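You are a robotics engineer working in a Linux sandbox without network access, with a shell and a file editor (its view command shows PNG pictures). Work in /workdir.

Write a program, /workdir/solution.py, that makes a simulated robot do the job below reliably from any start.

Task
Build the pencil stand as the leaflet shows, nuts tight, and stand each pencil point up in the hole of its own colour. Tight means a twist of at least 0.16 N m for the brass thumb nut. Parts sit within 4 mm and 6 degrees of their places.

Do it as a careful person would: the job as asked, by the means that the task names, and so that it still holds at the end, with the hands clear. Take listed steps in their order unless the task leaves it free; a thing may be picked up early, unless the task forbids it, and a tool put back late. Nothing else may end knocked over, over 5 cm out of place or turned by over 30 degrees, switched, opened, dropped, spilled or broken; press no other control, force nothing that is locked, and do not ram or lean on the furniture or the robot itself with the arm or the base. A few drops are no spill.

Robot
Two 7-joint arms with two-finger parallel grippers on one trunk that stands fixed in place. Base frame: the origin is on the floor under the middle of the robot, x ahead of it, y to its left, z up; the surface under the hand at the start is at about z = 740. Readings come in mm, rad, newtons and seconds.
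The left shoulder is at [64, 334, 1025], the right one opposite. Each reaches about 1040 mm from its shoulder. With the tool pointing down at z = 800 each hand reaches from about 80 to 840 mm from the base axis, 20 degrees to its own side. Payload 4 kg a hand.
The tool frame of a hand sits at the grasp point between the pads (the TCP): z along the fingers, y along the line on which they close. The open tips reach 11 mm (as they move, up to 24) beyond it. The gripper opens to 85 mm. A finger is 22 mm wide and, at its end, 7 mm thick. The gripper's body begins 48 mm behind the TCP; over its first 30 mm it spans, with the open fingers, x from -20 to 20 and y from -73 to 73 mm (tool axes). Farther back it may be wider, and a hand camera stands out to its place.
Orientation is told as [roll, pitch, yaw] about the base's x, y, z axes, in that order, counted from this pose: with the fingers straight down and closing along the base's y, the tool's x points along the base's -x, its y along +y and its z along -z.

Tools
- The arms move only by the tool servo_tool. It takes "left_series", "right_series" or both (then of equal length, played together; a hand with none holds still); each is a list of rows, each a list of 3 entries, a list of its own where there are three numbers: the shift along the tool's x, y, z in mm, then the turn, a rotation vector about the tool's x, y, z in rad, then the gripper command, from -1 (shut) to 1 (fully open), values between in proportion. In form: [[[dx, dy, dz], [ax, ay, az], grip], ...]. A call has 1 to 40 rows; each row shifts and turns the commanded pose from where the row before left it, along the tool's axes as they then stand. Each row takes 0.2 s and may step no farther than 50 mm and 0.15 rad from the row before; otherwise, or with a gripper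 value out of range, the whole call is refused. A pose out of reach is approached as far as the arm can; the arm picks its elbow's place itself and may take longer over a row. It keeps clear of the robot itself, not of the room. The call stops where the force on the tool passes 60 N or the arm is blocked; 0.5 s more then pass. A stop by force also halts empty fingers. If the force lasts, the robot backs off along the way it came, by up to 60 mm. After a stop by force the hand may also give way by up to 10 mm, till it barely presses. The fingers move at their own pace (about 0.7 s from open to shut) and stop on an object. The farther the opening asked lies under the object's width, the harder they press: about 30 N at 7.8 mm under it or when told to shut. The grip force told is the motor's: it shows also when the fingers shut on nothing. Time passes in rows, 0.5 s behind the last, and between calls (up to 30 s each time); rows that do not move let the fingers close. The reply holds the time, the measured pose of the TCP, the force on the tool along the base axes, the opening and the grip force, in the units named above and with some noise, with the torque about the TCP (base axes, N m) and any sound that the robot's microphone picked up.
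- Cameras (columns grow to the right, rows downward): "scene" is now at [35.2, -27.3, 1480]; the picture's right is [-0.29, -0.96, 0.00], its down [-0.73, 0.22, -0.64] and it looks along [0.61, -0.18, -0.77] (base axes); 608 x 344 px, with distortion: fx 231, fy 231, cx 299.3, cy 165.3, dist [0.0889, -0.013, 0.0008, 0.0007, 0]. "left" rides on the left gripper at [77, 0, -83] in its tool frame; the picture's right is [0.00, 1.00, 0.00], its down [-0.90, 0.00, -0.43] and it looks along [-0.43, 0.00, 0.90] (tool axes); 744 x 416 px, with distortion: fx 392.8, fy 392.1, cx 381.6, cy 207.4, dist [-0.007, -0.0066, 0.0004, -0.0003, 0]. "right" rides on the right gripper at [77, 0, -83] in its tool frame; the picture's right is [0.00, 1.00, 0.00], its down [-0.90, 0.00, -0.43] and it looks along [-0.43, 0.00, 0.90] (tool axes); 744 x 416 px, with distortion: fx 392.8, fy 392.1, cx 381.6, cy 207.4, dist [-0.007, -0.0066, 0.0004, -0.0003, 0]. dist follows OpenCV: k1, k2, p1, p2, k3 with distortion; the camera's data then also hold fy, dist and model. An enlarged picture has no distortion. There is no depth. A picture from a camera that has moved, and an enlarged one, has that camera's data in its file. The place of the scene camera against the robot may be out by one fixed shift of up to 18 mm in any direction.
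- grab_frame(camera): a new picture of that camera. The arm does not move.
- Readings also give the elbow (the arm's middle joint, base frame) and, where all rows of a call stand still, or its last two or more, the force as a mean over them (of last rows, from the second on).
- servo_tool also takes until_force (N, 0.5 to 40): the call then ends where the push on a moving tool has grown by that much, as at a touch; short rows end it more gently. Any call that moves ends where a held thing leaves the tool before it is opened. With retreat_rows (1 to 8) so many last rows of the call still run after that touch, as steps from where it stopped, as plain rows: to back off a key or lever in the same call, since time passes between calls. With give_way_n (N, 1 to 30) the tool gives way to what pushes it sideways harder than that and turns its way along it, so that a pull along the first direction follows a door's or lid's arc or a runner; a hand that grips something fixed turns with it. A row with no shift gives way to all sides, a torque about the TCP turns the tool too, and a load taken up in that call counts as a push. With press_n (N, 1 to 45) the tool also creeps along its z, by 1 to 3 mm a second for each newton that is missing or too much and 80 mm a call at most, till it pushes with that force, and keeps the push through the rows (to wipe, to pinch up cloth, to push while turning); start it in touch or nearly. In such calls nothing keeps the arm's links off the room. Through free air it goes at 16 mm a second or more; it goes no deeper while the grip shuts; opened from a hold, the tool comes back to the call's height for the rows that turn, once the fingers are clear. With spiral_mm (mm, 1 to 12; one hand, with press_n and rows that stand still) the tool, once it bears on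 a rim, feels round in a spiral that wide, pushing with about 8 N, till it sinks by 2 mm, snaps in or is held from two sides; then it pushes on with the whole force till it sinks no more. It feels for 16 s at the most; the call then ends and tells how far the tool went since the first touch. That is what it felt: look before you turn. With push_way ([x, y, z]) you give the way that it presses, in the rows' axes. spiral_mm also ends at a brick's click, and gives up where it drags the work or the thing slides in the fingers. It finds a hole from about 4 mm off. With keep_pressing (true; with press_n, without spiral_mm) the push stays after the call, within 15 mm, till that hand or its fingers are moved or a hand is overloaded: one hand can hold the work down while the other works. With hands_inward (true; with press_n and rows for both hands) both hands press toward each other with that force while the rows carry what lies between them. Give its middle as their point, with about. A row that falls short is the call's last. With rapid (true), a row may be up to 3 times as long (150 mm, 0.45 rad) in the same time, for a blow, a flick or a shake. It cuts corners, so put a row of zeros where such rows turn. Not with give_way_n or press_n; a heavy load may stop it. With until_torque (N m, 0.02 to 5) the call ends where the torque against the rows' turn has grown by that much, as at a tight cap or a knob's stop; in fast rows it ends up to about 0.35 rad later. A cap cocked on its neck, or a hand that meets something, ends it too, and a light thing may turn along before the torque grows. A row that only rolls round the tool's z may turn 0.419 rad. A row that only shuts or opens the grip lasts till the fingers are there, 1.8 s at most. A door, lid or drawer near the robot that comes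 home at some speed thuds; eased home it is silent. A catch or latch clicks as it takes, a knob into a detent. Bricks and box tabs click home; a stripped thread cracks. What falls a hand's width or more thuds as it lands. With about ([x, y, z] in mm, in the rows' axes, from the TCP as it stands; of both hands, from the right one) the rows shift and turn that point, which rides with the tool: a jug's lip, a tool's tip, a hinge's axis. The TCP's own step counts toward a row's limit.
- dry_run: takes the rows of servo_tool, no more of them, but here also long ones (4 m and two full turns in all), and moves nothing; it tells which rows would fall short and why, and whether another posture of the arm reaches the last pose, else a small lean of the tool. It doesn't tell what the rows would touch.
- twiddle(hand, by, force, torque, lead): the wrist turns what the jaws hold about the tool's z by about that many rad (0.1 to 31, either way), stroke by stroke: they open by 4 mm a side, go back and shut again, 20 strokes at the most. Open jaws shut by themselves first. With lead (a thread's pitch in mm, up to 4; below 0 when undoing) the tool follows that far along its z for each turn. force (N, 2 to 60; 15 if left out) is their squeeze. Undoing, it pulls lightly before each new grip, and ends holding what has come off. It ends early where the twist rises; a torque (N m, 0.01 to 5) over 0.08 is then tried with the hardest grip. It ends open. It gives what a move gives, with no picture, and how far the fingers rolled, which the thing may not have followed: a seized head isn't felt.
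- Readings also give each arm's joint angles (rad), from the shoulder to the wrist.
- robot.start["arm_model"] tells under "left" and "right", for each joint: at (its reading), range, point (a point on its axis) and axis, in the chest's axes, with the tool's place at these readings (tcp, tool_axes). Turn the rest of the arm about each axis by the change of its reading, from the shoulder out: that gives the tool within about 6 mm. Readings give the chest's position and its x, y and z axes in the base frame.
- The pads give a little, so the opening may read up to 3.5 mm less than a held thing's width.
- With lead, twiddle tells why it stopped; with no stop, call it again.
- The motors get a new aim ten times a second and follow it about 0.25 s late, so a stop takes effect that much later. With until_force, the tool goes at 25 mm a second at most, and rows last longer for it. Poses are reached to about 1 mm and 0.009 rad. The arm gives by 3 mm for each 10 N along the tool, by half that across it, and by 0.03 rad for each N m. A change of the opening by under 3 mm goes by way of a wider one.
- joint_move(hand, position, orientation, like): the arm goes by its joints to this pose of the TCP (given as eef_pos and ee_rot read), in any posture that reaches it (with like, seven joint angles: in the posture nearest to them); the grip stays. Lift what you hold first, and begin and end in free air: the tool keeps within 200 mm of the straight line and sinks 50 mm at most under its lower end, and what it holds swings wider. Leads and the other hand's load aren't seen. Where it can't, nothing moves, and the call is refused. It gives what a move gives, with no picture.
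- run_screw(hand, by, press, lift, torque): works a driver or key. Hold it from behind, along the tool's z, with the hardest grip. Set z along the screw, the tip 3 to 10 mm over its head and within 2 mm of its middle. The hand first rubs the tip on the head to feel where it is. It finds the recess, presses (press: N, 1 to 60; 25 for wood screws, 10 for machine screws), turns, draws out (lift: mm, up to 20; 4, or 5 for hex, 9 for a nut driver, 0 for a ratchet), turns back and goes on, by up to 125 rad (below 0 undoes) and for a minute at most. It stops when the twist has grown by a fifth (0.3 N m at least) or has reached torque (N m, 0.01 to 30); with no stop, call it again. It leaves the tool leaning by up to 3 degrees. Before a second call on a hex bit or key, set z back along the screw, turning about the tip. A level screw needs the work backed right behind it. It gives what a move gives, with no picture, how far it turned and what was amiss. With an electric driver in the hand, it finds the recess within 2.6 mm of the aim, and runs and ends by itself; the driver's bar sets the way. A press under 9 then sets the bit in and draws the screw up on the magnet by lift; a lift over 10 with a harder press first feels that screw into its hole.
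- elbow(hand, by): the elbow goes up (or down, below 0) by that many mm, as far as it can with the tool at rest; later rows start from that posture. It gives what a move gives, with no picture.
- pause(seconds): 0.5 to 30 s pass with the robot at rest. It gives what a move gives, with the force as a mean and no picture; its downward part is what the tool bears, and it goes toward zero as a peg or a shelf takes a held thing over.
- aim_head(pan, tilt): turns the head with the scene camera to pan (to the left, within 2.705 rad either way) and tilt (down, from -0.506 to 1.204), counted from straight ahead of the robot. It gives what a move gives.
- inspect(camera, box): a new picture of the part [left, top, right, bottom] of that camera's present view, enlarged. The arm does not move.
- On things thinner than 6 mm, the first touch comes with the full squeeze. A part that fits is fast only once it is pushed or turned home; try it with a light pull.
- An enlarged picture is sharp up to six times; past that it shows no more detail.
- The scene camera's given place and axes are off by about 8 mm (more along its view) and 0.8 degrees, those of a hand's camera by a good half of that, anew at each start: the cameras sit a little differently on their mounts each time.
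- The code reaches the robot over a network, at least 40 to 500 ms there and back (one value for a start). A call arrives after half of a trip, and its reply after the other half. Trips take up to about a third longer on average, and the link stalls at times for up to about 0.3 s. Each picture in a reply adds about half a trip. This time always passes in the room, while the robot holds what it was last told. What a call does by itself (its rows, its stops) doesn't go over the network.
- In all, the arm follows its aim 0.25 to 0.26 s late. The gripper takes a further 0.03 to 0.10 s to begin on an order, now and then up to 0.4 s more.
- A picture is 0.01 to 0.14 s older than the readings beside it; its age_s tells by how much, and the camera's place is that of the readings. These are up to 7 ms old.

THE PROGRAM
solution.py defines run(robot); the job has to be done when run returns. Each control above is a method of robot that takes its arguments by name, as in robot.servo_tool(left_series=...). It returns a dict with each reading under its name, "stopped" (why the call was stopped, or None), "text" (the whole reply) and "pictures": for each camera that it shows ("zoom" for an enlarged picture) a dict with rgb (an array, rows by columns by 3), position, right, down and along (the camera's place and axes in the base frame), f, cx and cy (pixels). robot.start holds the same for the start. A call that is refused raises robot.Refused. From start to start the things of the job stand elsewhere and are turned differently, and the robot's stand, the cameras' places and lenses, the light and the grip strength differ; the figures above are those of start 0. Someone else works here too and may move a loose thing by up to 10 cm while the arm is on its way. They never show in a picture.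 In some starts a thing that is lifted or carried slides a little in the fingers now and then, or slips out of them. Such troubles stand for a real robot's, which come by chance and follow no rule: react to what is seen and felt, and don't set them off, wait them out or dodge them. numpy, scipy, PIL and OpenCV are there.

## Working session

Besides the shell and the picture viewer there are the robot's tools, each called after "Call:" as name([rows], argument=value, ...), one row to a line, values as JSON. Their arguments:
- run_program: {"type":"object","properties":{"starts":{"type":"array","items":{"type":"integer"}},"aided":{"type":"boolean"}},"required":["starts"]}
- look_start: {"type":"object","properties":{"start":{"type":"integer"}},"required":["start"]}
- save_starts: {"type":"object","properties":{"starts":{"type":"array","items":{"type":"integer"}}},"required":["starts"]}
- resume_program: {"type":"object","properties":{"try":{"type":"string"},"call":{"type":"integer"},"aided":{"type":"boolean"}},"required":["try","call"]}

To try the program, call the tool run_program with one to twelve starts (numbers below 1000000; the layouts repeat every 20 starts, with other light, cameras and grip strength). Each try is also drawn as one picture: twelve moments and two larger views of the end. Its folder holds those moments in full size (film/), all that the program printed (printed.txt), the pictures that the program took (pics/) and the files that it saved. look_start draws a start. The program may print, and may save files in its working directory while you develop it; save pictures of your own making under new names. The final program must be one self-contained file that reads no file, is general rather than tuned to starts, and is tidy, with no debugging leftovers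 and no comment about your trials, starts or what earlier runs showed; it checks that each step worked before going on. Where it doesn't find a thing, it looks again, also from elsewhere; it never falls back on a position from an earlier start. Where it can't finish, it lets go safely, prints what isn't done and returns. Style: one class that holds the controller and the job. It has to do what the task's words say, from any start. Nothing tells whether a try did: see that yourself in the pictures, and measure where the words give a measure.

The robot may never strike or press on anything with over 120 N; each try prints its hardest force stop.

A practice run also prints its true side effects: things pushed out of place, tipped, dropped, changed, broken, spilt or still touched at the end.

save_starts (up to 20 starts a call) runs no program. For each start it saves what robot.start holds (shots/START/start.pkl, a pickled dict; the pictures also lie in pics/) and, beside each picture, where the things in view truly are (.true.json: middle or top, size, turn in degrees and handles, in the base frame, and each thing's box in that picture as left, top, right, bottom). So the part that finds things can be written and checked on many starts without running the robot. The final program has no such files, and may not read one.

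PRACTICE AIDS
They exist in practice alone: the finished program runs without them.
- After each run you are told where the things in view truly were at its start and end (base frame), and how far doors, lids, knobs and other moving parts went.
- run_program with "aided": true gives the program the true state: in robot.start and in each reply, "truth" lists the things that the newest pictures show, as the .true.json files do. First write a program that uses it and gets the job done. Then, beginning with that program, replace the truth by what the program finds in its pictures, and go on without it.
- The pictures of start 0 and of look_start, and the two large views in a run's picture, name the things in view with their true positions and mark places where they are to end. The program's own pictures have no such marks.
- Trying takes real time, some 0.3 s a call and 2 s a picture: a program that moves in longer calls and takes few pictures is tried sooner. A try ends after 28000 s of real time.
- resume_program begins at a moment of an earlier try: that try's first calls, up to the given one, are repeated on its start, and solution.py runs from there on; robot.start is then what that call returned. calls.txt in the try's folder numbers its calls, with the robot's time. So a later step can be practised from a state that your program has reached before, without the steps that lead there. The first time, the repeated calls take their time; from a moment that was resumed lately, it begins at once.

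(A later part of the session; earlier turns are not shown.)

```bash
cd /workdir; cat dev/p3_parts.py dev/p3b_pencils.py dev/p4_plan.py
```

```text
# Every part is a cylinder: its kind, its middle (at), and an axis toward the end that belongs on top.

def part_at(kind, at, axis=UP, **more):
    return Item(kind=kind, at=np.array(at[:3], float), axis=unit(axis), **more)


def altered(part, **changes):
    return Item(**{**vars(part), **changes})


def end_of(part, side):
    return part.at + side * part.axis * LENGTH[part.kind] / 2


def underside(part):
    upright = abs(part.axis[2])
    return part.at[2] - upright * LENGTH[part.kind] / 2 - math.sqrt(max(1 - upright ** 2, 0)) * RADIUS[part.kind]


def carried(part, p, R):
    moved = altered(part, at=p + R @ part.at, axis=R @ part.axis)
    if part.kind == "ring":
        moved.red = R @ part.red
    return moved


def in_tool(part, p, R):
    return carried(part, -R.T @ p, R.T)


def across(axis):
    u = unit(np.cross(axis, [0.3, 0.5, 0.1]))
    return u, np.cross(axis, u)


def distance_to(part, points):
    along = (points - part.at) @ part.axis
    side = np.linalg.norm(points - part.at - along[..., None] * part.axis, axis=-1) - RADIUS[part.kind]
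    end = np.abs(along) - LENGTH[part.kind] / 2
    return np.hypot(np.maximum(side, 0), np.maximum(end, 0)) + np.minimum(np.maximum(side, end), 0)


def surface(part):
    radius, length = RADIUS[part.kind], LENGTH[part.kind]
    u, v = across(part.axis)
    hoops = [(radius, h) for h in np.linspace(-length / 2, length / 2, 2 + int(length / 7))]
    hoops += [(r, side * length / 2) for r in np.arange(radius - 7, 0, -7) for side in (-1, 1)]
    return np.vstack([part.at + h * part.axis + around(0, r, np.linspace(0, 2 * math.pi, 7 + int(r)))[:, :2] @ [u, v]
                      for r, h in hoops])


def silhouette(part, origin):
    """Points and tangents of a part's outline as seen from origin."""
    at, axis, radius, length = part.at, part.axis, RADIUS[part.kind], LENGTH[part.kind]
    height = (origin - at) @ axis
    u = unit(origin - at - height * axis)
    v = np.cross(axis, u)
    limb = math.acos(min(radius / max((origin - at) @ u, 1e-3), 0.99))
    steps = np.linspace(-0.95, 0.95, 24)[:, None]
    if part.kind == "pencil":
        shaft = at + np.linspace(-84, 70, 50)[:, None] * axis + radius * math.cos(limb) * u
        return np.vstack([shaft + side * radius * math.sin(limb) * v for side in (-1, 1)]), np.repeat([-axis, axis], 50, 0)
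    points, tangents = [], []
    for end in (-1, 1):
        angles = math.pi + steps * (math.pi - limb) if end * height > length / 2 else steps * limb
        points += [end_of(part, end) + radius * (np.cos(angles) * u + np.sin(angles) * v),
                   at + radius * (math.cos(limb) * u + end * math.sin(limb) * v) + steps * axis * length / 2]
        tangents += [np.cos(angles) * v - np.sin(angles) * u, np.tile(axis, (len(steps), 1))]
    return np.vstack(points), np.vstack(tangents)


def looks_like(kind, colours):
    r, g, b = np.moveaxis(colours + 2.0, -1, 0)
    if kind == "nut":
        return (g - b > 0.36 * r) & (g > 0.55 * r) & (g < 1.05 * r) & (r > 35)
    if kind == "spacer":
        return (r - g > 0.0014 * r * r - 0.02 * r) & (g > 0.48 * r) & (b - g < 0.06 * r) & (g - b < 4 + 0.6 * (r - g)) & (r < 140)
    if kind == "cup":
        return (g - r > 0.1 * g + 0.0012 * g * g) & (np.abs(g - b) < 0.15 * g + 2) & (g < 105)
    if kind == "board":
        return (r > 1.08 * g) & (r < 1.4 * g) & (g > 1.12 * b) & (g < 1.55 * b) & (r > 100)
    if kind == "leaflet":
        return (r > 0.97 * g) & (r < 1.18 * b) & (g > 95)
    return (r > 2.2 * g) & (r > 2.2 * b) & (r > 40)


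def tidy(mask, close, least):
    """Fills gaps narrower than close and drops what is narrower than least (in pixels)."""
    mask = mask.astype(np.uint8)
    for operation, size in ((cv2.MORPH_CLOSE, close), (cv2.MORPH_OPEN, least)):
        mask = cv2.morphologyEx(mask, operation, cv2.getStructuringElement(cv2.MORPH_ELLIPSE, (int(size) | 1,) * 2))
    return mask


def mask_of(view, kind, least=9.0):
    scale = view.f / view.distance
    return tidy(looks_like(kind, balanced(view)), 3 * scale, least * scale)


def votes_for(views, kind, points, least=9.0, hidden=()):
    """For each point: in how many views it has the kind's colour, and in how many it shows at all."""
    votes, shown = np.zeros((2,) + points.shape[:-1])
    for view in views:
        clear = view.clear.copy()
        for patch in hidden:
            cv2.fillConvexPoly(clear, cv2.convexHull(np.int32(project(view, patch))), 0)
        pixels = project(view, points)
        visible = inside(view, pixels) * sample(clear, pixels)
        votes += visible * sample(mask_of(view, kind, least), pixels)
        shown += visible
    return votes, shown


def lookalikes(kind, ring):
    """The ring's painted fields that could pass for a part of this kind."""
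    spread = np.radians([-19, 0, 19])
    return [np.vstack([around(end_of(ring, 1), r, bearing(ring.red) - k * math.pi / 6 + spread) for r in (41, 74)])
            for k, paint in enumerate(PAINTS.values()) if looks_like(kind, np.outer([0.6, 1], paint)).any()]


def blobs(mask):
    labels, _ = ndimage.label(mask)
    return [labels == k for k in 1 + np.argsort(-np.bincount(labels.ravel())[1:])[:12]]


def fit_part(views, part, shift, tilt, reaches):
    """The part moved onto the edges in the views, and the share of its outline that lies on them."""
    if part.kind == "ring":
        lean = swing(UP, part.axis)
        x, share = fit_wheel_edges(views, "ring", np.r_[end_of(part, 1), bearing(part.red @ turn(lean)), lean[:2]],
                                   np.r_[np.broadcast_to(shift, 3), 0.05, tilt, tilt], reaches=reaches)
        R = turn(np.r_[x[4:], 0])
        return altered(part, at=x[:3] - 4 * R[:, 2], axis=R[:, 2], red=R @ level(x[3])), share
    u, v = across(part.axis)

    def posed(x):
        return altered(part, at=x[:3], axis=unit(part.axis + x[3] * u + x[4] * v))

    def off_lacquer(inner, outer):
        return 80 * (colour_gap(outer, part.lacquer) - colour_gap(inner, part.lacquer)) + 0.3 * contrast(inner, outer)

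    x, share = fit_outline(views, lambda x, view: silhouette(posed(x), eye(view)), np.r_[part.at, 0, 0],
                           np.r_[np.broadcast_to(shift, 3), tilt, tilt], reaches,
                           off_lacquer if part.kind == "pencil" else contrast)
    return posed(x), share


def turned_to_fit(views, base, parts):
    """The base's pose, turned by whole pockets until the parts on it (in its own frame) are where they show."""
    def shows(pose):
        return sum(fit_part(views, carried(part, pose[:3], turn(pose[3] * UP)), 0.3, 1e-3, (0.6,))[1] for part in parts)

    return max((base + [0, 0, 0, k * math.pi / 6] for k in range(12)), key=shows)


def filled(view, part):
    """The share of the part's picture that has the part's colour."""
    pixels = project(view, surface(part) * 0.8 + part.at * 0.2)[None]
    visible = inside(view, pixels) * sample(view.clear, pixels)
    return float((looks_like(part.kind, sample(balanced(view), pixels)) * visible).sum() / max(visible.sum(), 1))


def in_sight(view, part):
    pixels = project(view, surface(part))[None]
    return np.mean(inside(view, pixels) * sample(view.clear, pixels)) > 0.8


def open_end_up(views, cup):
    """The cup with its axis toward the end that looks dark inside."""
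    evidence = 0.0
    for view in views:
        facing = unit(eye(view) - cup.at) @ cup.axis
        side = math.copysign(1, facing)
        mouth = end_of(cup, side) + around(0, 10, np.arange(12))[:, :2] @ across(cup.axis)
        colours = sample(balanced(view), project(view, mouth)[None])
        evidence += facing * (np.mean(looks_like("cup", colours) & (colours[..., 1] < 45)) - 0.4)
    return part_at("cup", cup.at, cup.axis * math.copysign(1, evidence))


def find_parts(views, kind, centre, half, known=()):
    """The parts of a kind on which the views agree, best first, leaving out what lies in known parts."""
    layers = np.arange(TABLE + 3, TABLE + 130, 5.0)
    grid = floor_plan(np.r_[centre[:2], 0], half, 5.0)[None] + layers[:, None, None, None] * UP
    hidden = [patch for ring in known if ring.kind == "ring" for patch in lookalikes(kind, ring)]
    votes, shown = votes_for(views, kind, grid, hidden=hidden)
    solid = (votes >= 2) & (votes > 0.55 * shown)
    for part in known:
        solid[solid] = distance_to(part, grid[solid]) > 5
    found = []
    for blob in blobs(solid):
        points, weights = grid[blob], (votes[blob] / shown[blob]) ** 4
        if len(points) * 125 < 0.25 * math.pi * RADIUS[kind] ** 2 * LENGTH[kind]:
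            break
        middle = np.average(points, 0, weights)
        axes = [level(rad(a)) for a in range(0, 180, 45)] if kind == "nut" else \
            [np.linalg.eigh(np.cov(points.T, aweights=weights))[1][:, 2]]
        guesses = [part_at(kind, middle, axis) for axis in [UP] + axes]
        guesses += [part_at(kind, np.r_[middle[:2], floor + LENGTH[kind] / 2]) for floor in (TABLE, TABLE + 8)]
        near = [v for v in views if in_sight(v, part_at(kind, middle))]
        if len(near) < 2:
            continue
        fits = [fit_part(near, guess, 10, 0.3, (RADIUS[kind] / 2, 3, 1.5, 1)) for guess in guesses]
        part, share = max(fits, key=lambda fit: fit[1] * (1 + 0.2 * abs(fit[0].axis[2])))
        part.axis = part.axis * math.copysign(1, part.axis[2])
        part = open_end_up(near, part) if kind == "cup" else part
        part.score = share * np.mean([filled(v, part) for v in near])
        found.append(part)
    return sorted(found, key=lambda part: -part.score)


def find_flat(views, kind, z, centre, half):
    """Points of the largest level patch of the kind's colour."""
    grid = floor_plan(np.r_[centre[:2], z], half, 4.0)
    votes, shown = votes_for(views, kind, grid, 3.0)
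    patch = blobs(tidy((votes >= 1) & (votes > 0.55 * shown), 5, 7))
    if not patch:
        return np.zeros((0, 3))
    outline = cv2.boxPoints(cv2.minAreaRect(cv2.findNonZero(patch[0].astype(np.uint8))))
    return grid[cv2.fillConvexPoly(np.zeros(votes.shape, np.uint8), np.int32(np.round(outline)), 1) > 0]


def find_leaflet(views, base):
    """Points on the leaflet, which leans back from its foot."""
    grid = floor_plan(np.array([850, -150, TABLE + 2]), (200, 500), 5.0)
    votes, shown = votes_for(views, "leaflet", grid, 6.0)
    patch = blobs(tidy((votes >= 2) & (votes > 0.7 * shown) & (distance_to(base, grid) > 25), 3, 5))
    if not patch:
        return np.zeros((0, 3))
    foot = np.array([row[mask][0] for row, mask in zip(grid, patch[0]) if mask.any()])[::2]
    return np.vstack([foot + h * np.array([0.4, 0, 1]) for h in range(0, 300, 12)])

# Pencils. The axis of a pencil runs toward its point.

def find_bars(view, centre, half):
    """Level bars about as wide and as long as a pencil, best first."""
    grid = floor_plan(centre, norm(np.broadcast_to(half, 2)), 1.5)
    pixels = project(view, grid)
    shown = inside(view, pixels) * sample(view.clear, pixels) * np.all(np.abs(grid - centre)[..., :2] < half, -1)
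    plan = np.dstack([sample(balanced(view), pixels), shown]).astype(np.float32)
    size, middle = plan.shape[1::-1], (len(plan) - 1) / 2
    peaks = []
    for angle in range(0, 180, 3):
        turned = cv2.blur(cv2.warpAffine(plan, cv2.getRotationMatrix2D((middle, middle), angle, 1), size), (21, 3))
        near, far = [np.sqrt(cv2.transform(cv2.pow(np.roll(turned, -k, 0) - turned, 2), np.float32([[1, 1, 1, 0]])))
                     for k in (5, 10)]
        ridge = np.maximum(np.minimum(near, np.roll(near, 5, 0)) - 0.4 * np.roll(far, 5, 0), 0) * (turned[..., 3] > 0.9)
        score = cv2.blur(ridge / (ridge + 12), (101, 1))
        for row, column in np.argwhere((score > 0.3) & (score == cv2.dilate(score, np.ones((9, 61))))):
            along = level(rad(angle))
            at = centre + 1.5 * ((column - middle) * along + (row - middle) * np.cross(UP, along))
            peaks.append(part_at("pencil", at, along, score=score[row, column]))
    bars = []
    for bar in sorted(peaks, key=lambda bar: -bar.score):
        if all(abs(bar.axis @ other.axis) < 0.9 or distance_to(other, bar.at) > 4 for other in bars):
            bars.append(bar)
    return bars[:24]


def colours_along(views, pencil, places, width=2.4):
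    """The pencil's colour, less its shine, at these places (mm from its middle); NaN where no view shows it."""
    total = np.zeros((len(places), 4))
    for view in views:
        side = width * unit(np.cross(pencil.axis, eye(view) - pencil.at))
        pixels = project(view, pencil.at + places[:, None, None] * pencil.axis + np.outer(np.linspace(-1, 1, 5), side))
        shown = (inside(view, pixels) * sample(view.clear, pixels)).min(1)[:, None]
        total += shown * np.c_[np.percentile(sample(balanced(view), pixels), 35, axis=1), shown]
    return total[:, :3] / np.where(total[:, 3:] > 0, total[:, 3:], np.nan)


def lacquer_of(views, pencil):
    colours = colours_along(views, pencil, np.arange(-65.0, 65))
    colours = colours[~np.isnan(colours[:, 0])]
    return np.median(colours, 0) if len(colours) else np.zeros(3)


def colour_gap(a, b):
    """How much two colours differ, counting tint more than brightness."""
    d = np.log(np.add(a, 25) / np.add(b, 25))
    return np.linalg.norm(d - 0.6 * d.mean(-1, keepdims=True), axis=-1)


def fit_ends(views, pencil, slide):
    """The pencil slid (by up to slide mm) and turned so that its paint ends and its bare wood lie as seen."""
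    places, s = np.arange(-95.0 - slide, 96 + slide), np.arange(-95, 96)
    painted = np.nan_to_num(1.3 - colour_gap(colours_along(views, pencil, places), pencil.lacquer) / 0.3, nan=0.5)
    wooden = np.nan_to_num(1.3 - colour_gap(colours_along(views, pencil, places, 1.2), WOOD) / 0.3, nan=0.3)
    ends = np.select([s < -87, s < -79, s < 67, s < 75, s < 83], [-1, 1, 0, 1, -1]) / 16
    cone = np.select([s < -88, s < 76, s < 82], [-0.5 / 7, 0, 1 / 6])
    scores = np.array([np.correlate(np.clip(painted, 0, 1), ends[::way]) + np.correlate(np.clip(wooden, 0, 1), cone[::way])
                       for way in (1, -1)]) / 2
    back, k = np.unravel_index(scores.argmax(), scores.shape)
    return altered(pencil, at=pencil.at + (k - slide) * pencil.axis, axis=(1 - 2 * back) * pencil.axis), scores.max()


def fit_pencil(views, pencil):
    for slide, reaches in ((35, (3, 2)), (35, (1.5, 1))):
        pencil, share = fit_part(views, altered(pencil, lacquer=lacquer_of(views, pencil)), 4, 0.06, reaches)
        pencil, ends = fit_ends(views, pencil, slide)
    return altered(pencil, score=math.sqrt(share) * ends)


def find_pencils(views, centre, half):
    """The lying pencils that the views show within half (mm) of centre."""
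    pencils = []
    for view in views:
        for bar in find_bars(view, np.r_[centre[:2], TABLE + 12], half):
            bar.lacquer = lacquer_of([view], bar)
            guesses = [altered(bar, at=at_height(view, project(view, bar.at), TABLE + z)) for z in (4, 12, 20, 30)]
            if all(distance_to(other, guess.at) > 2 for other in pencils for guess in guesses):
                guess = max(guesses, key=lambda guess: fit_part(views, guess, 4, 0.06, (3, 1.5))[1])
                pencil = fit_pencil(views, guess)
                if pencil.score > 0.35 and all(distance_to(other, pencil.at) > 2 for other in pencils):
                    pencils.append(pencil)
    return pencils


def name_pencils(pencils, colours):
    """Gives each of the colours to the pencil that matches it best, if any does."""
    cost = np.array([[colour_gap(p.lacquer, LACQUERS[c]) - 0.3 * p.score for c in colours] for p in pencils])
    cost = np.minimum(cost.reshape(len(pencils), len(colours)), 0.25)
    return [altered(pencils[i], colour=colours[j]) for i, j in zip(*linear_sum_assignment(cost)) if cost[i, j] < 0.25]


# The shape of a hand, and room for it.

def fingertip(gap):
    return 24.2 - 57.15 + math.sqrt(57.15 ** 2 - (gap / 2 - 5.5) ** 2)


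def hand_boxes(gap):
    """Middles and half sizes of boxes, in the tool's frame, that hold the hand at this opening."""
    t, h = fingertip(gap), gap / 2
    finger = [(-11, 11, h, h + 7, t - 8, t), (-11, 11, h, h + 14, t - 40, t - 7),
              (-19, 19, h + 4, h + 26, t - 50, t - 37), (-19, 19, h + 4, h + 40, t - 64, t - 43),
              (-20, 20, 12, min(h + 56, 74), t - 90, t - 52)]
    boxes = [(a, b, *sorted((side * c, side * d)), e, f) for a, b, c, d, e, f in finger for side in (-1, 1)]
    boxes += [(-20, 20, -45, 45, -80, -48), (-20, 20, -74, 74, -90, -60), (-38, 38, -45, 45, -140, -78),
              (-54, 99, -19, 19, -165, -79), (-50, 50, -50, 50, -370, -130)]
    boxes = np.reshape(boxes, (-1, 3, 2))
    return boxes.mean(2), np.diff(boxes)[..., 0] / 2


def clearance(points, p, R, gap, held=None):
    """The least distance of the points from the hand and from what it holds."""
    q = (points - p) @ R
    q = q[(np.abs(q[:, :2]).max(1) < 190) & (q[:, 2] < 200)]
    if not len(q):
        return 50.0
    middles, halves = hand_boxes(gap)
    out = np.abs(q[:, None] - middles) - halves
    least = (np.linalg.norm(np.maximum(out, 0), axis=-1) + np.minimum(out.max(-1), 0)).min()
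    return min(least, distance_to(held, q).min() if held else 50.0, 50.0)


def lowest(p, R, gap):
    middles, halves = hand_boxes(gap)
    return p[2] + (middles @ R[2] - halves @ np.abs(R[2])).min()


def grips_on(part):
    """Ways to grip a part near its top: a cost, the tool's pose, and the part with its axis toward that top."""
    tip = fingertip(WIDTH[part.kind])
    if part.kind == "ring":
        for heading, lean, side in product(range(0, 360, 10), (0, 10), (-1, 1)):
            R = tool_axes(rad(heading), rad(lean))
            yield 3 * lean, part.at + 44 * side * R[:, 1] - 2.8 * UP + 11 * R[2, 0] * UP - tip * R[:, 2], R, part
        return
    down, bites = {"spacer": (12, (12, 6)), "nut": (6.5, (4, 2, 0)), "cup": (5, (6, 3))}[part.kind]
    if part.axis[2] < 0.995 and part.kind != "nut":
        down, bites = 16, (10, 7, 4, 2)
    for side in (1,) if part.kind == "cup" or part.axis[2] > 0.5 else (1, -1):
        top = altered(part, axis=side * part.axis)
        for heading, lean in product(range(0, 360, 15), range(-50, 51, 5)):
            R = tool_axes(bearing(top.axis) + rad(heading), rad(lean))
            skew = math.acos(np.clip(-R[:, 2] @ top.axis, -1, 1))
            if abs(R[:, 1] @ top.axis) < 0.1 and skew < rad(141):
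                R = turn(swing(R[:, 1], unit(R[:, 1] - top.axis * (R[:, 1] @ top.axis)))) @ R
                for bite in bites:
                    pinch = end_of(top, 1) - down * top.axis
                    yield 50 * skew + 3 * (bites[0] - bite), pinch - (tip - bite) * R[:, 2], R, top


def poses_for(held, goal):
    """The tool's poses that put what it holds at the goal."""
    R = turn(swing(held.axis, goal.axis)) if held.axis @ goal.axis > -0.9 else \
        turn(swing(-held.axis, goal.axis)) @ turn(math.pi * across(held.axis)[0])
    spins = [bearing(goal.red) - bearing(R @ held.red)] if goal.kind == "ring" else np.radians(range(0, 360, 10))
    return [(goal.at - Q @ held.at, Q) for Q in (turn(goal.axis * spin) @ R for spin in spins)]
```

```bash
cd /workdir; cat dev/p5_job.py
```

```text
class PencilStand:
    """Drives the two arms and builds the stand. A step that goes wrong raises RuntimeError."""

    def __init__(self, robot):
        self.robot, self.now = robot, robot.start
        model = robot.start["arm_model"]
        self.shoulder = {h: np.r_[model[h]["point"][0][:2], model[h]["point"][1][2]] + robot.start["chest position"]
                         for h in HANDS}
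        self.lens = {h: robot.start["pictures"][h] for h in HANDS}
        self.gap = dict.fromkeys(HANDS, 85.0)
        self.held = dict.fromkeys(HANDS)
        self.cameras = {h: Item(mount=np.zeros(6), bias=np.zeros(3), gain=np.ones(3, np.float32)) for h in HANDS}
        self.aim = {h: self.pose(h) for h in HANDS}
        self.base = np.array([600, -100, BASE_TOP, 0])
        self.built = [part_at("base", self.base[:3] - 13 * UP)]
        self.built += [part_at("stud", foot + 33 * UP) for foot in studs_of(self.base)]
        self.loose = []
        self.ground = self.leaflet = np.zeros((0, 3))

    # Moving

    def pose(self, hand):
        R = Rotation.from_euler("xyz", self.now[hand + "_ee_rot"]).as_matrix() @ np.diag([-1.0, 1.0, -1.0])
        return self.now[hand + "_eef_pos"] + self.cameras[hand].bias, R

    def load(self, hand):
        """What the hand holds, in the base frame."""
        return carried(self.held[hand], *self.pose(hand))

    def steps(self, hand, waypoints, stride=48.0):
        """Poses one row apart through the waypoints, rolling the way that the last joint allows."""
        p0, R0 = self.aim[hand]
        roll = roll_of(self.shoulder[hand], p0, R0)
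        if abs(roll) > rad(150):
            roll = math.copysign(roll, self.now[hand + "_joint angles"][6] * (1 if hand == "left" else -1))
        path = []
        for p1, R1 in waypoints:
            tilt = swing(R0[:, 2], R1[:, 2])
            change = roll_of(self.shoulder[hand], p1, R1) - roll
            twist = change + wrap(turn_of((turn(tilt) @ R0).T @ R1)[2] - change)
            n = math.ceil(max(norm(tilt) / 0.14, norm(p1 - p0) / stride, 1))
            spare = max(abs(twist) - math.sqrt((0.145 * n) ** 2 - norm(tilt) ** 2), 0) * np.sign(twist)
            count = math.ceil(abs(spare) / 0.41)
            path += [(p0, R0 @ turn([0, 0, spare * (k + 1) / count])) for k in range(count)]
            path += [(p0 + (p1 - p0) * s, turn(tilt * s) @ R0 @ turn([0, 0, spare + (twist - spare) * s]))
                     for s in np.r_[1:n + 1, n] / n]
            p0, R0, roll = p1, R1, roll + change
        return path[:-1]

    def play(self, paths, **options):
        """Runs the hands along their paths; returns why they stopped early, or None."""
        count, stop = max(map(len, paths.values())), None
        for first in range(0, count, 40):
            series = {}
            for hand, path in paths.items():
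                poses = [self.aim[hand]] + [path[min(k, len(path) - 1)] for k in range(first, min(first + 40, count))]
                series[hand + "_series"] = [
                    [(R.T @ (q - p)).round(3).tolist(), turn_of(R.T @ Q).round(6).tolist(), self.gap[hand] / 42.5 - 1]
                    for (p, R), (q, Q) in zip(poses, poses[1:])]
                self.aim[hand] = poses[-1]
            self.now = self.robot.servo_tool(**series, **options)
            stop = self.now["stopped"] or next((key for key in self.now if "out of reach" in key), None)
            if stop:
                break
        for hand in paths:
            (p, R), (q, Q) = self.aim[hand], self.pose(hand)
            off = turn_of(Q @ R.T)
            log("      miss", q - p, off * 1000)
            if stop or "press_n" in options or norm(q - p) > 4 or norm(off) > 0.02:
                self.aim[hand] = q, Q
            else:
                self.aim[hand] = p + (q - p) * (0.8 if count > 6 else 0.4), turn(0.3 * off) @ R
        for hand, held in self.held.items():
            if held and self.now[hand + "_grip_width"] < 0.6 * WIDTH[held.kind]:
                self.held[hand] = None
                raise RuntimeError(f"the {held.kind} slipped out of the {hand} hand")
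        return stop

    def move(self, hand, *waypoints, stride=48.0):
        stop = self.play({hand: self.steps(hand, waypoints, stride)})
        if stop:
            raise RuntimeError(f"the {hand} hand was stopped: {stop}")

    def shift(self, hand, by, stride=25.0):
        p, R = self.aim[hand]
        self.move(hand, (p + by, R), stride=stride)

    def feel(self, hand, by, force, stride=5.0):
        """Shifts the hand until it touches something; tells whether it did."""
        p, R = self.aim[hand]
        return bool(self.play({hand: self.steps(hand, [(p + by, R)], stride)}, until_force=force))

    def settle(self, hand, p, R, tip=(0, 0, 0)):
        """Moves to the pose, again if the point tip of the tool's frame has missed its place."""
        for _ in range(3):
            self.move(hand, (p, R), stride=25.0)
            q, Q = self.pose(hand)
            if norm(p + R @ tip - q - Q @ tip) < 1.3:
                break

    def grip(self, hand, gap):
        self.gap[hand] = gap
        self.play({hand: [self.aim[hand]]})
        return self.now[hand + "_grip_width"]

    def obstacles(self, but=None):
        return np.vstack([self.leaflet] + [surface(part) for part in self.loose + self.built if part is not but])

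    def room(self, hand, p, R, points):
        """The least distance of the hand at this pose, and of its load, from the points and the table."""
        held = self.held[hand]
        gap = WIDTH[held.kind] if held else self.gap[hand]
        low = min(lowest(p, R, gap), underside(carried(held, p, R)) if held else 1e3)
        return min(clearance(points, p, R, gap, held), low - TABLE, 20 + 5 * (729 - wrist_distance(self.shoulder[hand], p, R)))

    def route(self, hand, p, R, vias=()):
        """A path to the pose, no higher than it needs to be to keep clear of everything."""
        points = np.vstack([self.obstacles(), self.ground[::3]])
        p0, R0 = self.aim[hand]
        enough = min(18, self.room(hand, p0, R0, points), self.room(hand, p, R, points)) - 1

        def raised(q, Q, z):
            q = np.r_[q[:2], z]
            while wrist_distance(self.shoulder[hand], q, Q) > 727:
                q[:2] += 4 * unit((self.shoulder[hand] - q + WRIST * Q[:, 2])[:2])
            return q, Q

        inward = (p0 + p) / 2 + 130 * unit(self.shoulder[hand] - (p0 + p) / 2)
        best = -math.inf, None
        for rise in (0, 25, 50, 80, 120, 170, 230):
            z = min(max(p0[2], p[2]) + rise, 1150)
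            for via in ([], *vias, [inward]):
                way = [raised(p0, R0, z)] * bool(z > p0[2] + 1) + [raised(q, R, z) for q in via]
                way += [raised(p, R, z)] * bool(z > p[2] + 1) + [(p, R)]
                least = 18
                for pose in self.steps(hand, way, 20.0):
                    least = min(least, self.room(hand, *pose, points))
                    if least <= best[0]:
                        break
                if least >= enough:
                    return self.steps(hand, way)
                best = max(best, (least, way), key=itemgetter(0))
        if best[0] < min(2, enough):
            raise RuntimeError(f"no free way for the {hand} hand")
        return self.steps(hand, best[1])

    def travel(self, vias=(), **poses):
        stop = self.play({hand: self.route(hand, *pose, vias) for hand, pose in poses.items()})
        if stop:
            raise RuntimeError(f"a hand was stopped on its way: {stop}")

    # Looking

    def viewpoint(self, hand, target, heading, slant, distance, spins):
        """A free pose whose camera sees the target along about this heading and slant from the vertical."""
        options, shoulder = [], self.shoulder[hand]
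        for h, s, d, spin in product(range(-90, 91, 15), (0, -10, 10), (0, 60, 130), spins):
            R = tool_axes(heading + rad(h), rad(slant + s + 19.5)) @ turn(SIGHTLINE * rad(spin))
            p = target - R @ (CAMERA_AT + (distance + d) * SIGHTLINE)
            if reach(shoulder, p, R) > 10:
                cost = abs(h) + 2 * abs(s) + 0.3 * d + 15 * abs(math.sin(rad(spin))) + strain(shoulder, p, R)
                options.append((cost, p, R))
        points = self.obstacles()
        for _, p, R in sorted(options, key=itemgetter(0)):
            if self.room(hand, p, R, points) > 19:
                return p, R
        raise RuntimeError("no place to look from")

    def look(self, hand, target, radius=1e3):
        """A picture from the hand's camera, enlarged to show radius (mm) around the target."""
        lens = self.lens[hand]
        p, R = self.pose(hand)
        q = (R.T @ (target - p) - CAMERA_AT) @ CAMERA_AXES
        size = np.array(lens["rgb"].shape[1::-1])
        half = size / size[1] * np.clip(lens["f"] * (radius + 10) / max(q[2], 50), 40, size[1] / 2)
        middle = np.clip([lens["cx"], lens["cy"]] + lens["f"] * q[:2] / max(q[2], 50), half, size - half)
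        reply = self.robot.inspect(camera=hand, box=[int(x) for x in np.r_[middle - half, middle + half]])
        return make_view(reply["pictures"]["zoom"], self.cameras[hand], norm(q), self.now[hand + "_grip_width"])

    def look_from(self, hand, target, radius, *angles, spins=range(0, 360, 45)):
        """One picture for each (heading from the arm's own, slant, distance)."""
        views = []
        for heading, slant, distance in angles:
            heading = bearing(target - self.shoulder[hand]) + rad(heading)
            self.travel(**{hand: self.viewpoint(hand, target, heading, slant, distance, spins)})
            views.append(self.look(hand, target, radius))
        return views

    def park(self, hand):
        side = 1 if hand == "left" else -1
        self.travel(**{hand: (np.array([400, side * 520, 1030.0]), tool_axes(rad(-side * 20), rad(15)))})

    def overview(self, variant=0):
        """Slanting pictures of the whole work from both hands."""
        views, swerve = [], (0, 20, -20)[variant % 3]
        for x, y, heading, slant in ((560, 130, 75, 32), (660, 130, 15, 20)):
            targets = {"left": np.array([x, y - 70, TABLE]), "right": np.array([x, -y - 70, TABLE])}
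            self.travel(**{h: self.viewpoint(h, targets[h], rad(side * heading + swerve), slant, 450, (0, 45, -45))
                           for h, side in zip(HANDS, (-1, 1))})
            views += [self.look(h, targets[h]) for h in HANDS]
        return views

    def calibrate(self):
        """Finds the base, and sets the colours and true places of both hand cameras by it."""
        self.travel(left=(np.array([430, 200, 1080.0]), tool_axes(rad(-15))),
                    right=(np.array([440, -330, 1080.0]), tool_axes(0)))
        for variant in range(3):
            views = self.overview(variant)
            for camera in self.cameras.values():
                camera.gain = TABLE_COLOUR / np.mean([table_colour(v) for v in views if v.camera is camera], 0)
            score, base = max((find_wheel(v, "base", [600, -100, BASE_TOP], (250, 400)) for v in views[1::2]),
                              key=itemgetter(0))
            if score > 0.45:
                break
        else:
            raise RuntimeError("the base is not to be seen")
        self.set_base(base)
        self.leaflet = find_leaflet(views, self.built[0])
        self.park("left")
        close = self.look_from("right", base[:3], 72, (90, 22, 250), (-90, 22, 250), spins=[0])
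        outward = bearing(base[:3] - self.shoulder["right"])
        for side in (1, -1):
            beside = base[:3] + 100 * level(outward + side * rad(100))
            self.travel(right=self.viewpoint("right", beside, outward + math.pi, 20, 300, [180]))
            close.append(self.look("right", base[:3], 72))
        base, share = fit_camera(close, base)
        if share < 0.6:
            raise RuntimeError("the base does not show clearly")
        self.set_base(turned_to_fit(close, base, self.on_base()[1:]))
        self.park("right")
        close = self.look_from("left", base[:3], 72, (45, 30, 320), (-45, 30, 280), spins=[0])
        close += [v for v in views[::2] if in_sight(v, self.built[0])]
        self.cameras["left"].bias += (base - fit_camera(close, base, known=base)[0])[:3]
        self.park("left")
        return views

    def on_base(self):
        """What is built so far, in the base's own frame."""
        return [in_tool(part, self.base[:3], turn(self.base[3] * UP)) for part in self.built]

    def set_base(self, base):
        self.built = [carried(part, base[:3], turn(base[3] * UP)) for part in self.on_base()]
        self.base = base

    def wheel(self):
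        """The kind and pose of the stand's topmost wheel."""
        for part in self.built:
            if part.kind == "ring":
                return "ring", np.r_[end_of(part, 1), bearing(part.red)]
        return "base", self.base

    def check_stand(self):
        """Corrects the stand's place by a picture from where the right hand is, and returns the picture."""
        kind, wheel = self.wheel()
        view = self.look("right", wheel[:3], 85)
        seen, share = fit_wheel_edges([view], kind, wheel, (3, 3, 0.01, 0.05), reaches=(3, 2, 1, 0.6))
        log("STAND", share, (seen - wheel) * [1, 1, 1, 57])
        if share < 0.3:
            self.find_stand()
            return None
        self.set_base(self.base + seen - wheel)
        return view

    def find_stand(self):
        """Finds the stand anew, near where it was."""
        kind, wheel = self.wheel()
        seen = wheel
        for radius, half, distance in ((190, 130, 340), (80, 12, 260)):
            views = self.look_from("right", seen[:3], radius, (70, 25, distance), (-70, 25, distance))
            score, seen = max((find_wheel(v, kind, seen[:3], half) for v in views), key=itemgetter(0))
        seen, share = fit_wheel_edges(views, kind, seen, (3, 3, 0.01, 0.05), reaches=(2, 1, 0.6))
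        log("FOUND STAND", score, share, seen)
        if share < 0.3:
            raise RuntimeError("the stand is not to be seen")
        self.set_base(turned_to_fit(views, seen, self.on_base()[1:]) if kind == "base" else self.base + seen - wheel)

    def take_stock(self, views):
        """Lists the loose parts and the low things that the fingers must not land on."""
        centre, half = np.array([600, -130, 0]), (270, 420)
        known = list(self.built)
        self.loose = []
        if not self.count("ring"):
            score, ring = max((find_wheel(v, "ring", centre + 768 * UP, half) for v in views), key=itemgetter(0))
            if score > 0.66:
                self.loose.append(part_at("ring", ring[:3] - 4 * UP, red=level(ring[3])))
        for kind, total in (("cup", 1), ("spacer", 3), ("nut", 3)):
            self.loose += find_parts(views, kind, centre, half, known + self.loose)[:total - self.count(kind)]
        self.ground = np.vstack([find_flat(views, "board", TABLE + 8, centre, (300, 500)),
                                 find_flat(views, "tray", TABLE + 16, centre - [0, 300, 0], (300, 400))])

    def count(self, kind):
        return sum(part.kind == kind for part in self.built)

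    def examine(self, part):
        """The part's exact pose, from two close pictures."""
        size = math.hypot(RADIUS[part.kind], LENGTH[part.kind] / 2)
        views = self.look_from("right", part.at, size + 15, (55, 40, 240), (-55, 40, 240))
        if part.kind == "ring":
            scores, sightings = zip(*[find_wheel(v, "ring", end_of(part, 1), 25) for v in views])
            wheel, share = fit_wheel(views, "ring", sightings)
            log("RING", scores, wheel, share)
            if min(scores) < 0.6 or share < 0.3:
                raise RuntimeError("the ring is not where it was")
            part.at, part.red = wheel[:3] - 4 * UP, level(wheel[3])
            return
        others = [other for other in self.loose + self.built if other is not part]
        found = find_parts(views, part.kind, part.at, size + 15, others)
        if not found:
            raise RuntimeError(f"the {part.kind} is not where it was")
        found, share = fit_part(views, min(found, key=lambda other: norm(other.at - part.at)), 3, 0.1, (1, 0.6))
        if found.axis[2] > math.cos(rad(4)):
            found, share = fit_part(views, part_at(part.kind, found.at), 2, 1e-4, (1, 0.6))
        if share < 0.4:
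            raise RuntimeError(f"the {part.kind} does not show clearly")
        log("EXAMINED", found, share, underside(found))
        floors = self.base[2] - LENGTH["base"] + np.array([0, 8])
        sink = min(underside(found) - floors, key=abs)
        part.at, part.axis = found.at - sink * UP * (abs(sink) < 3), found.axis
```

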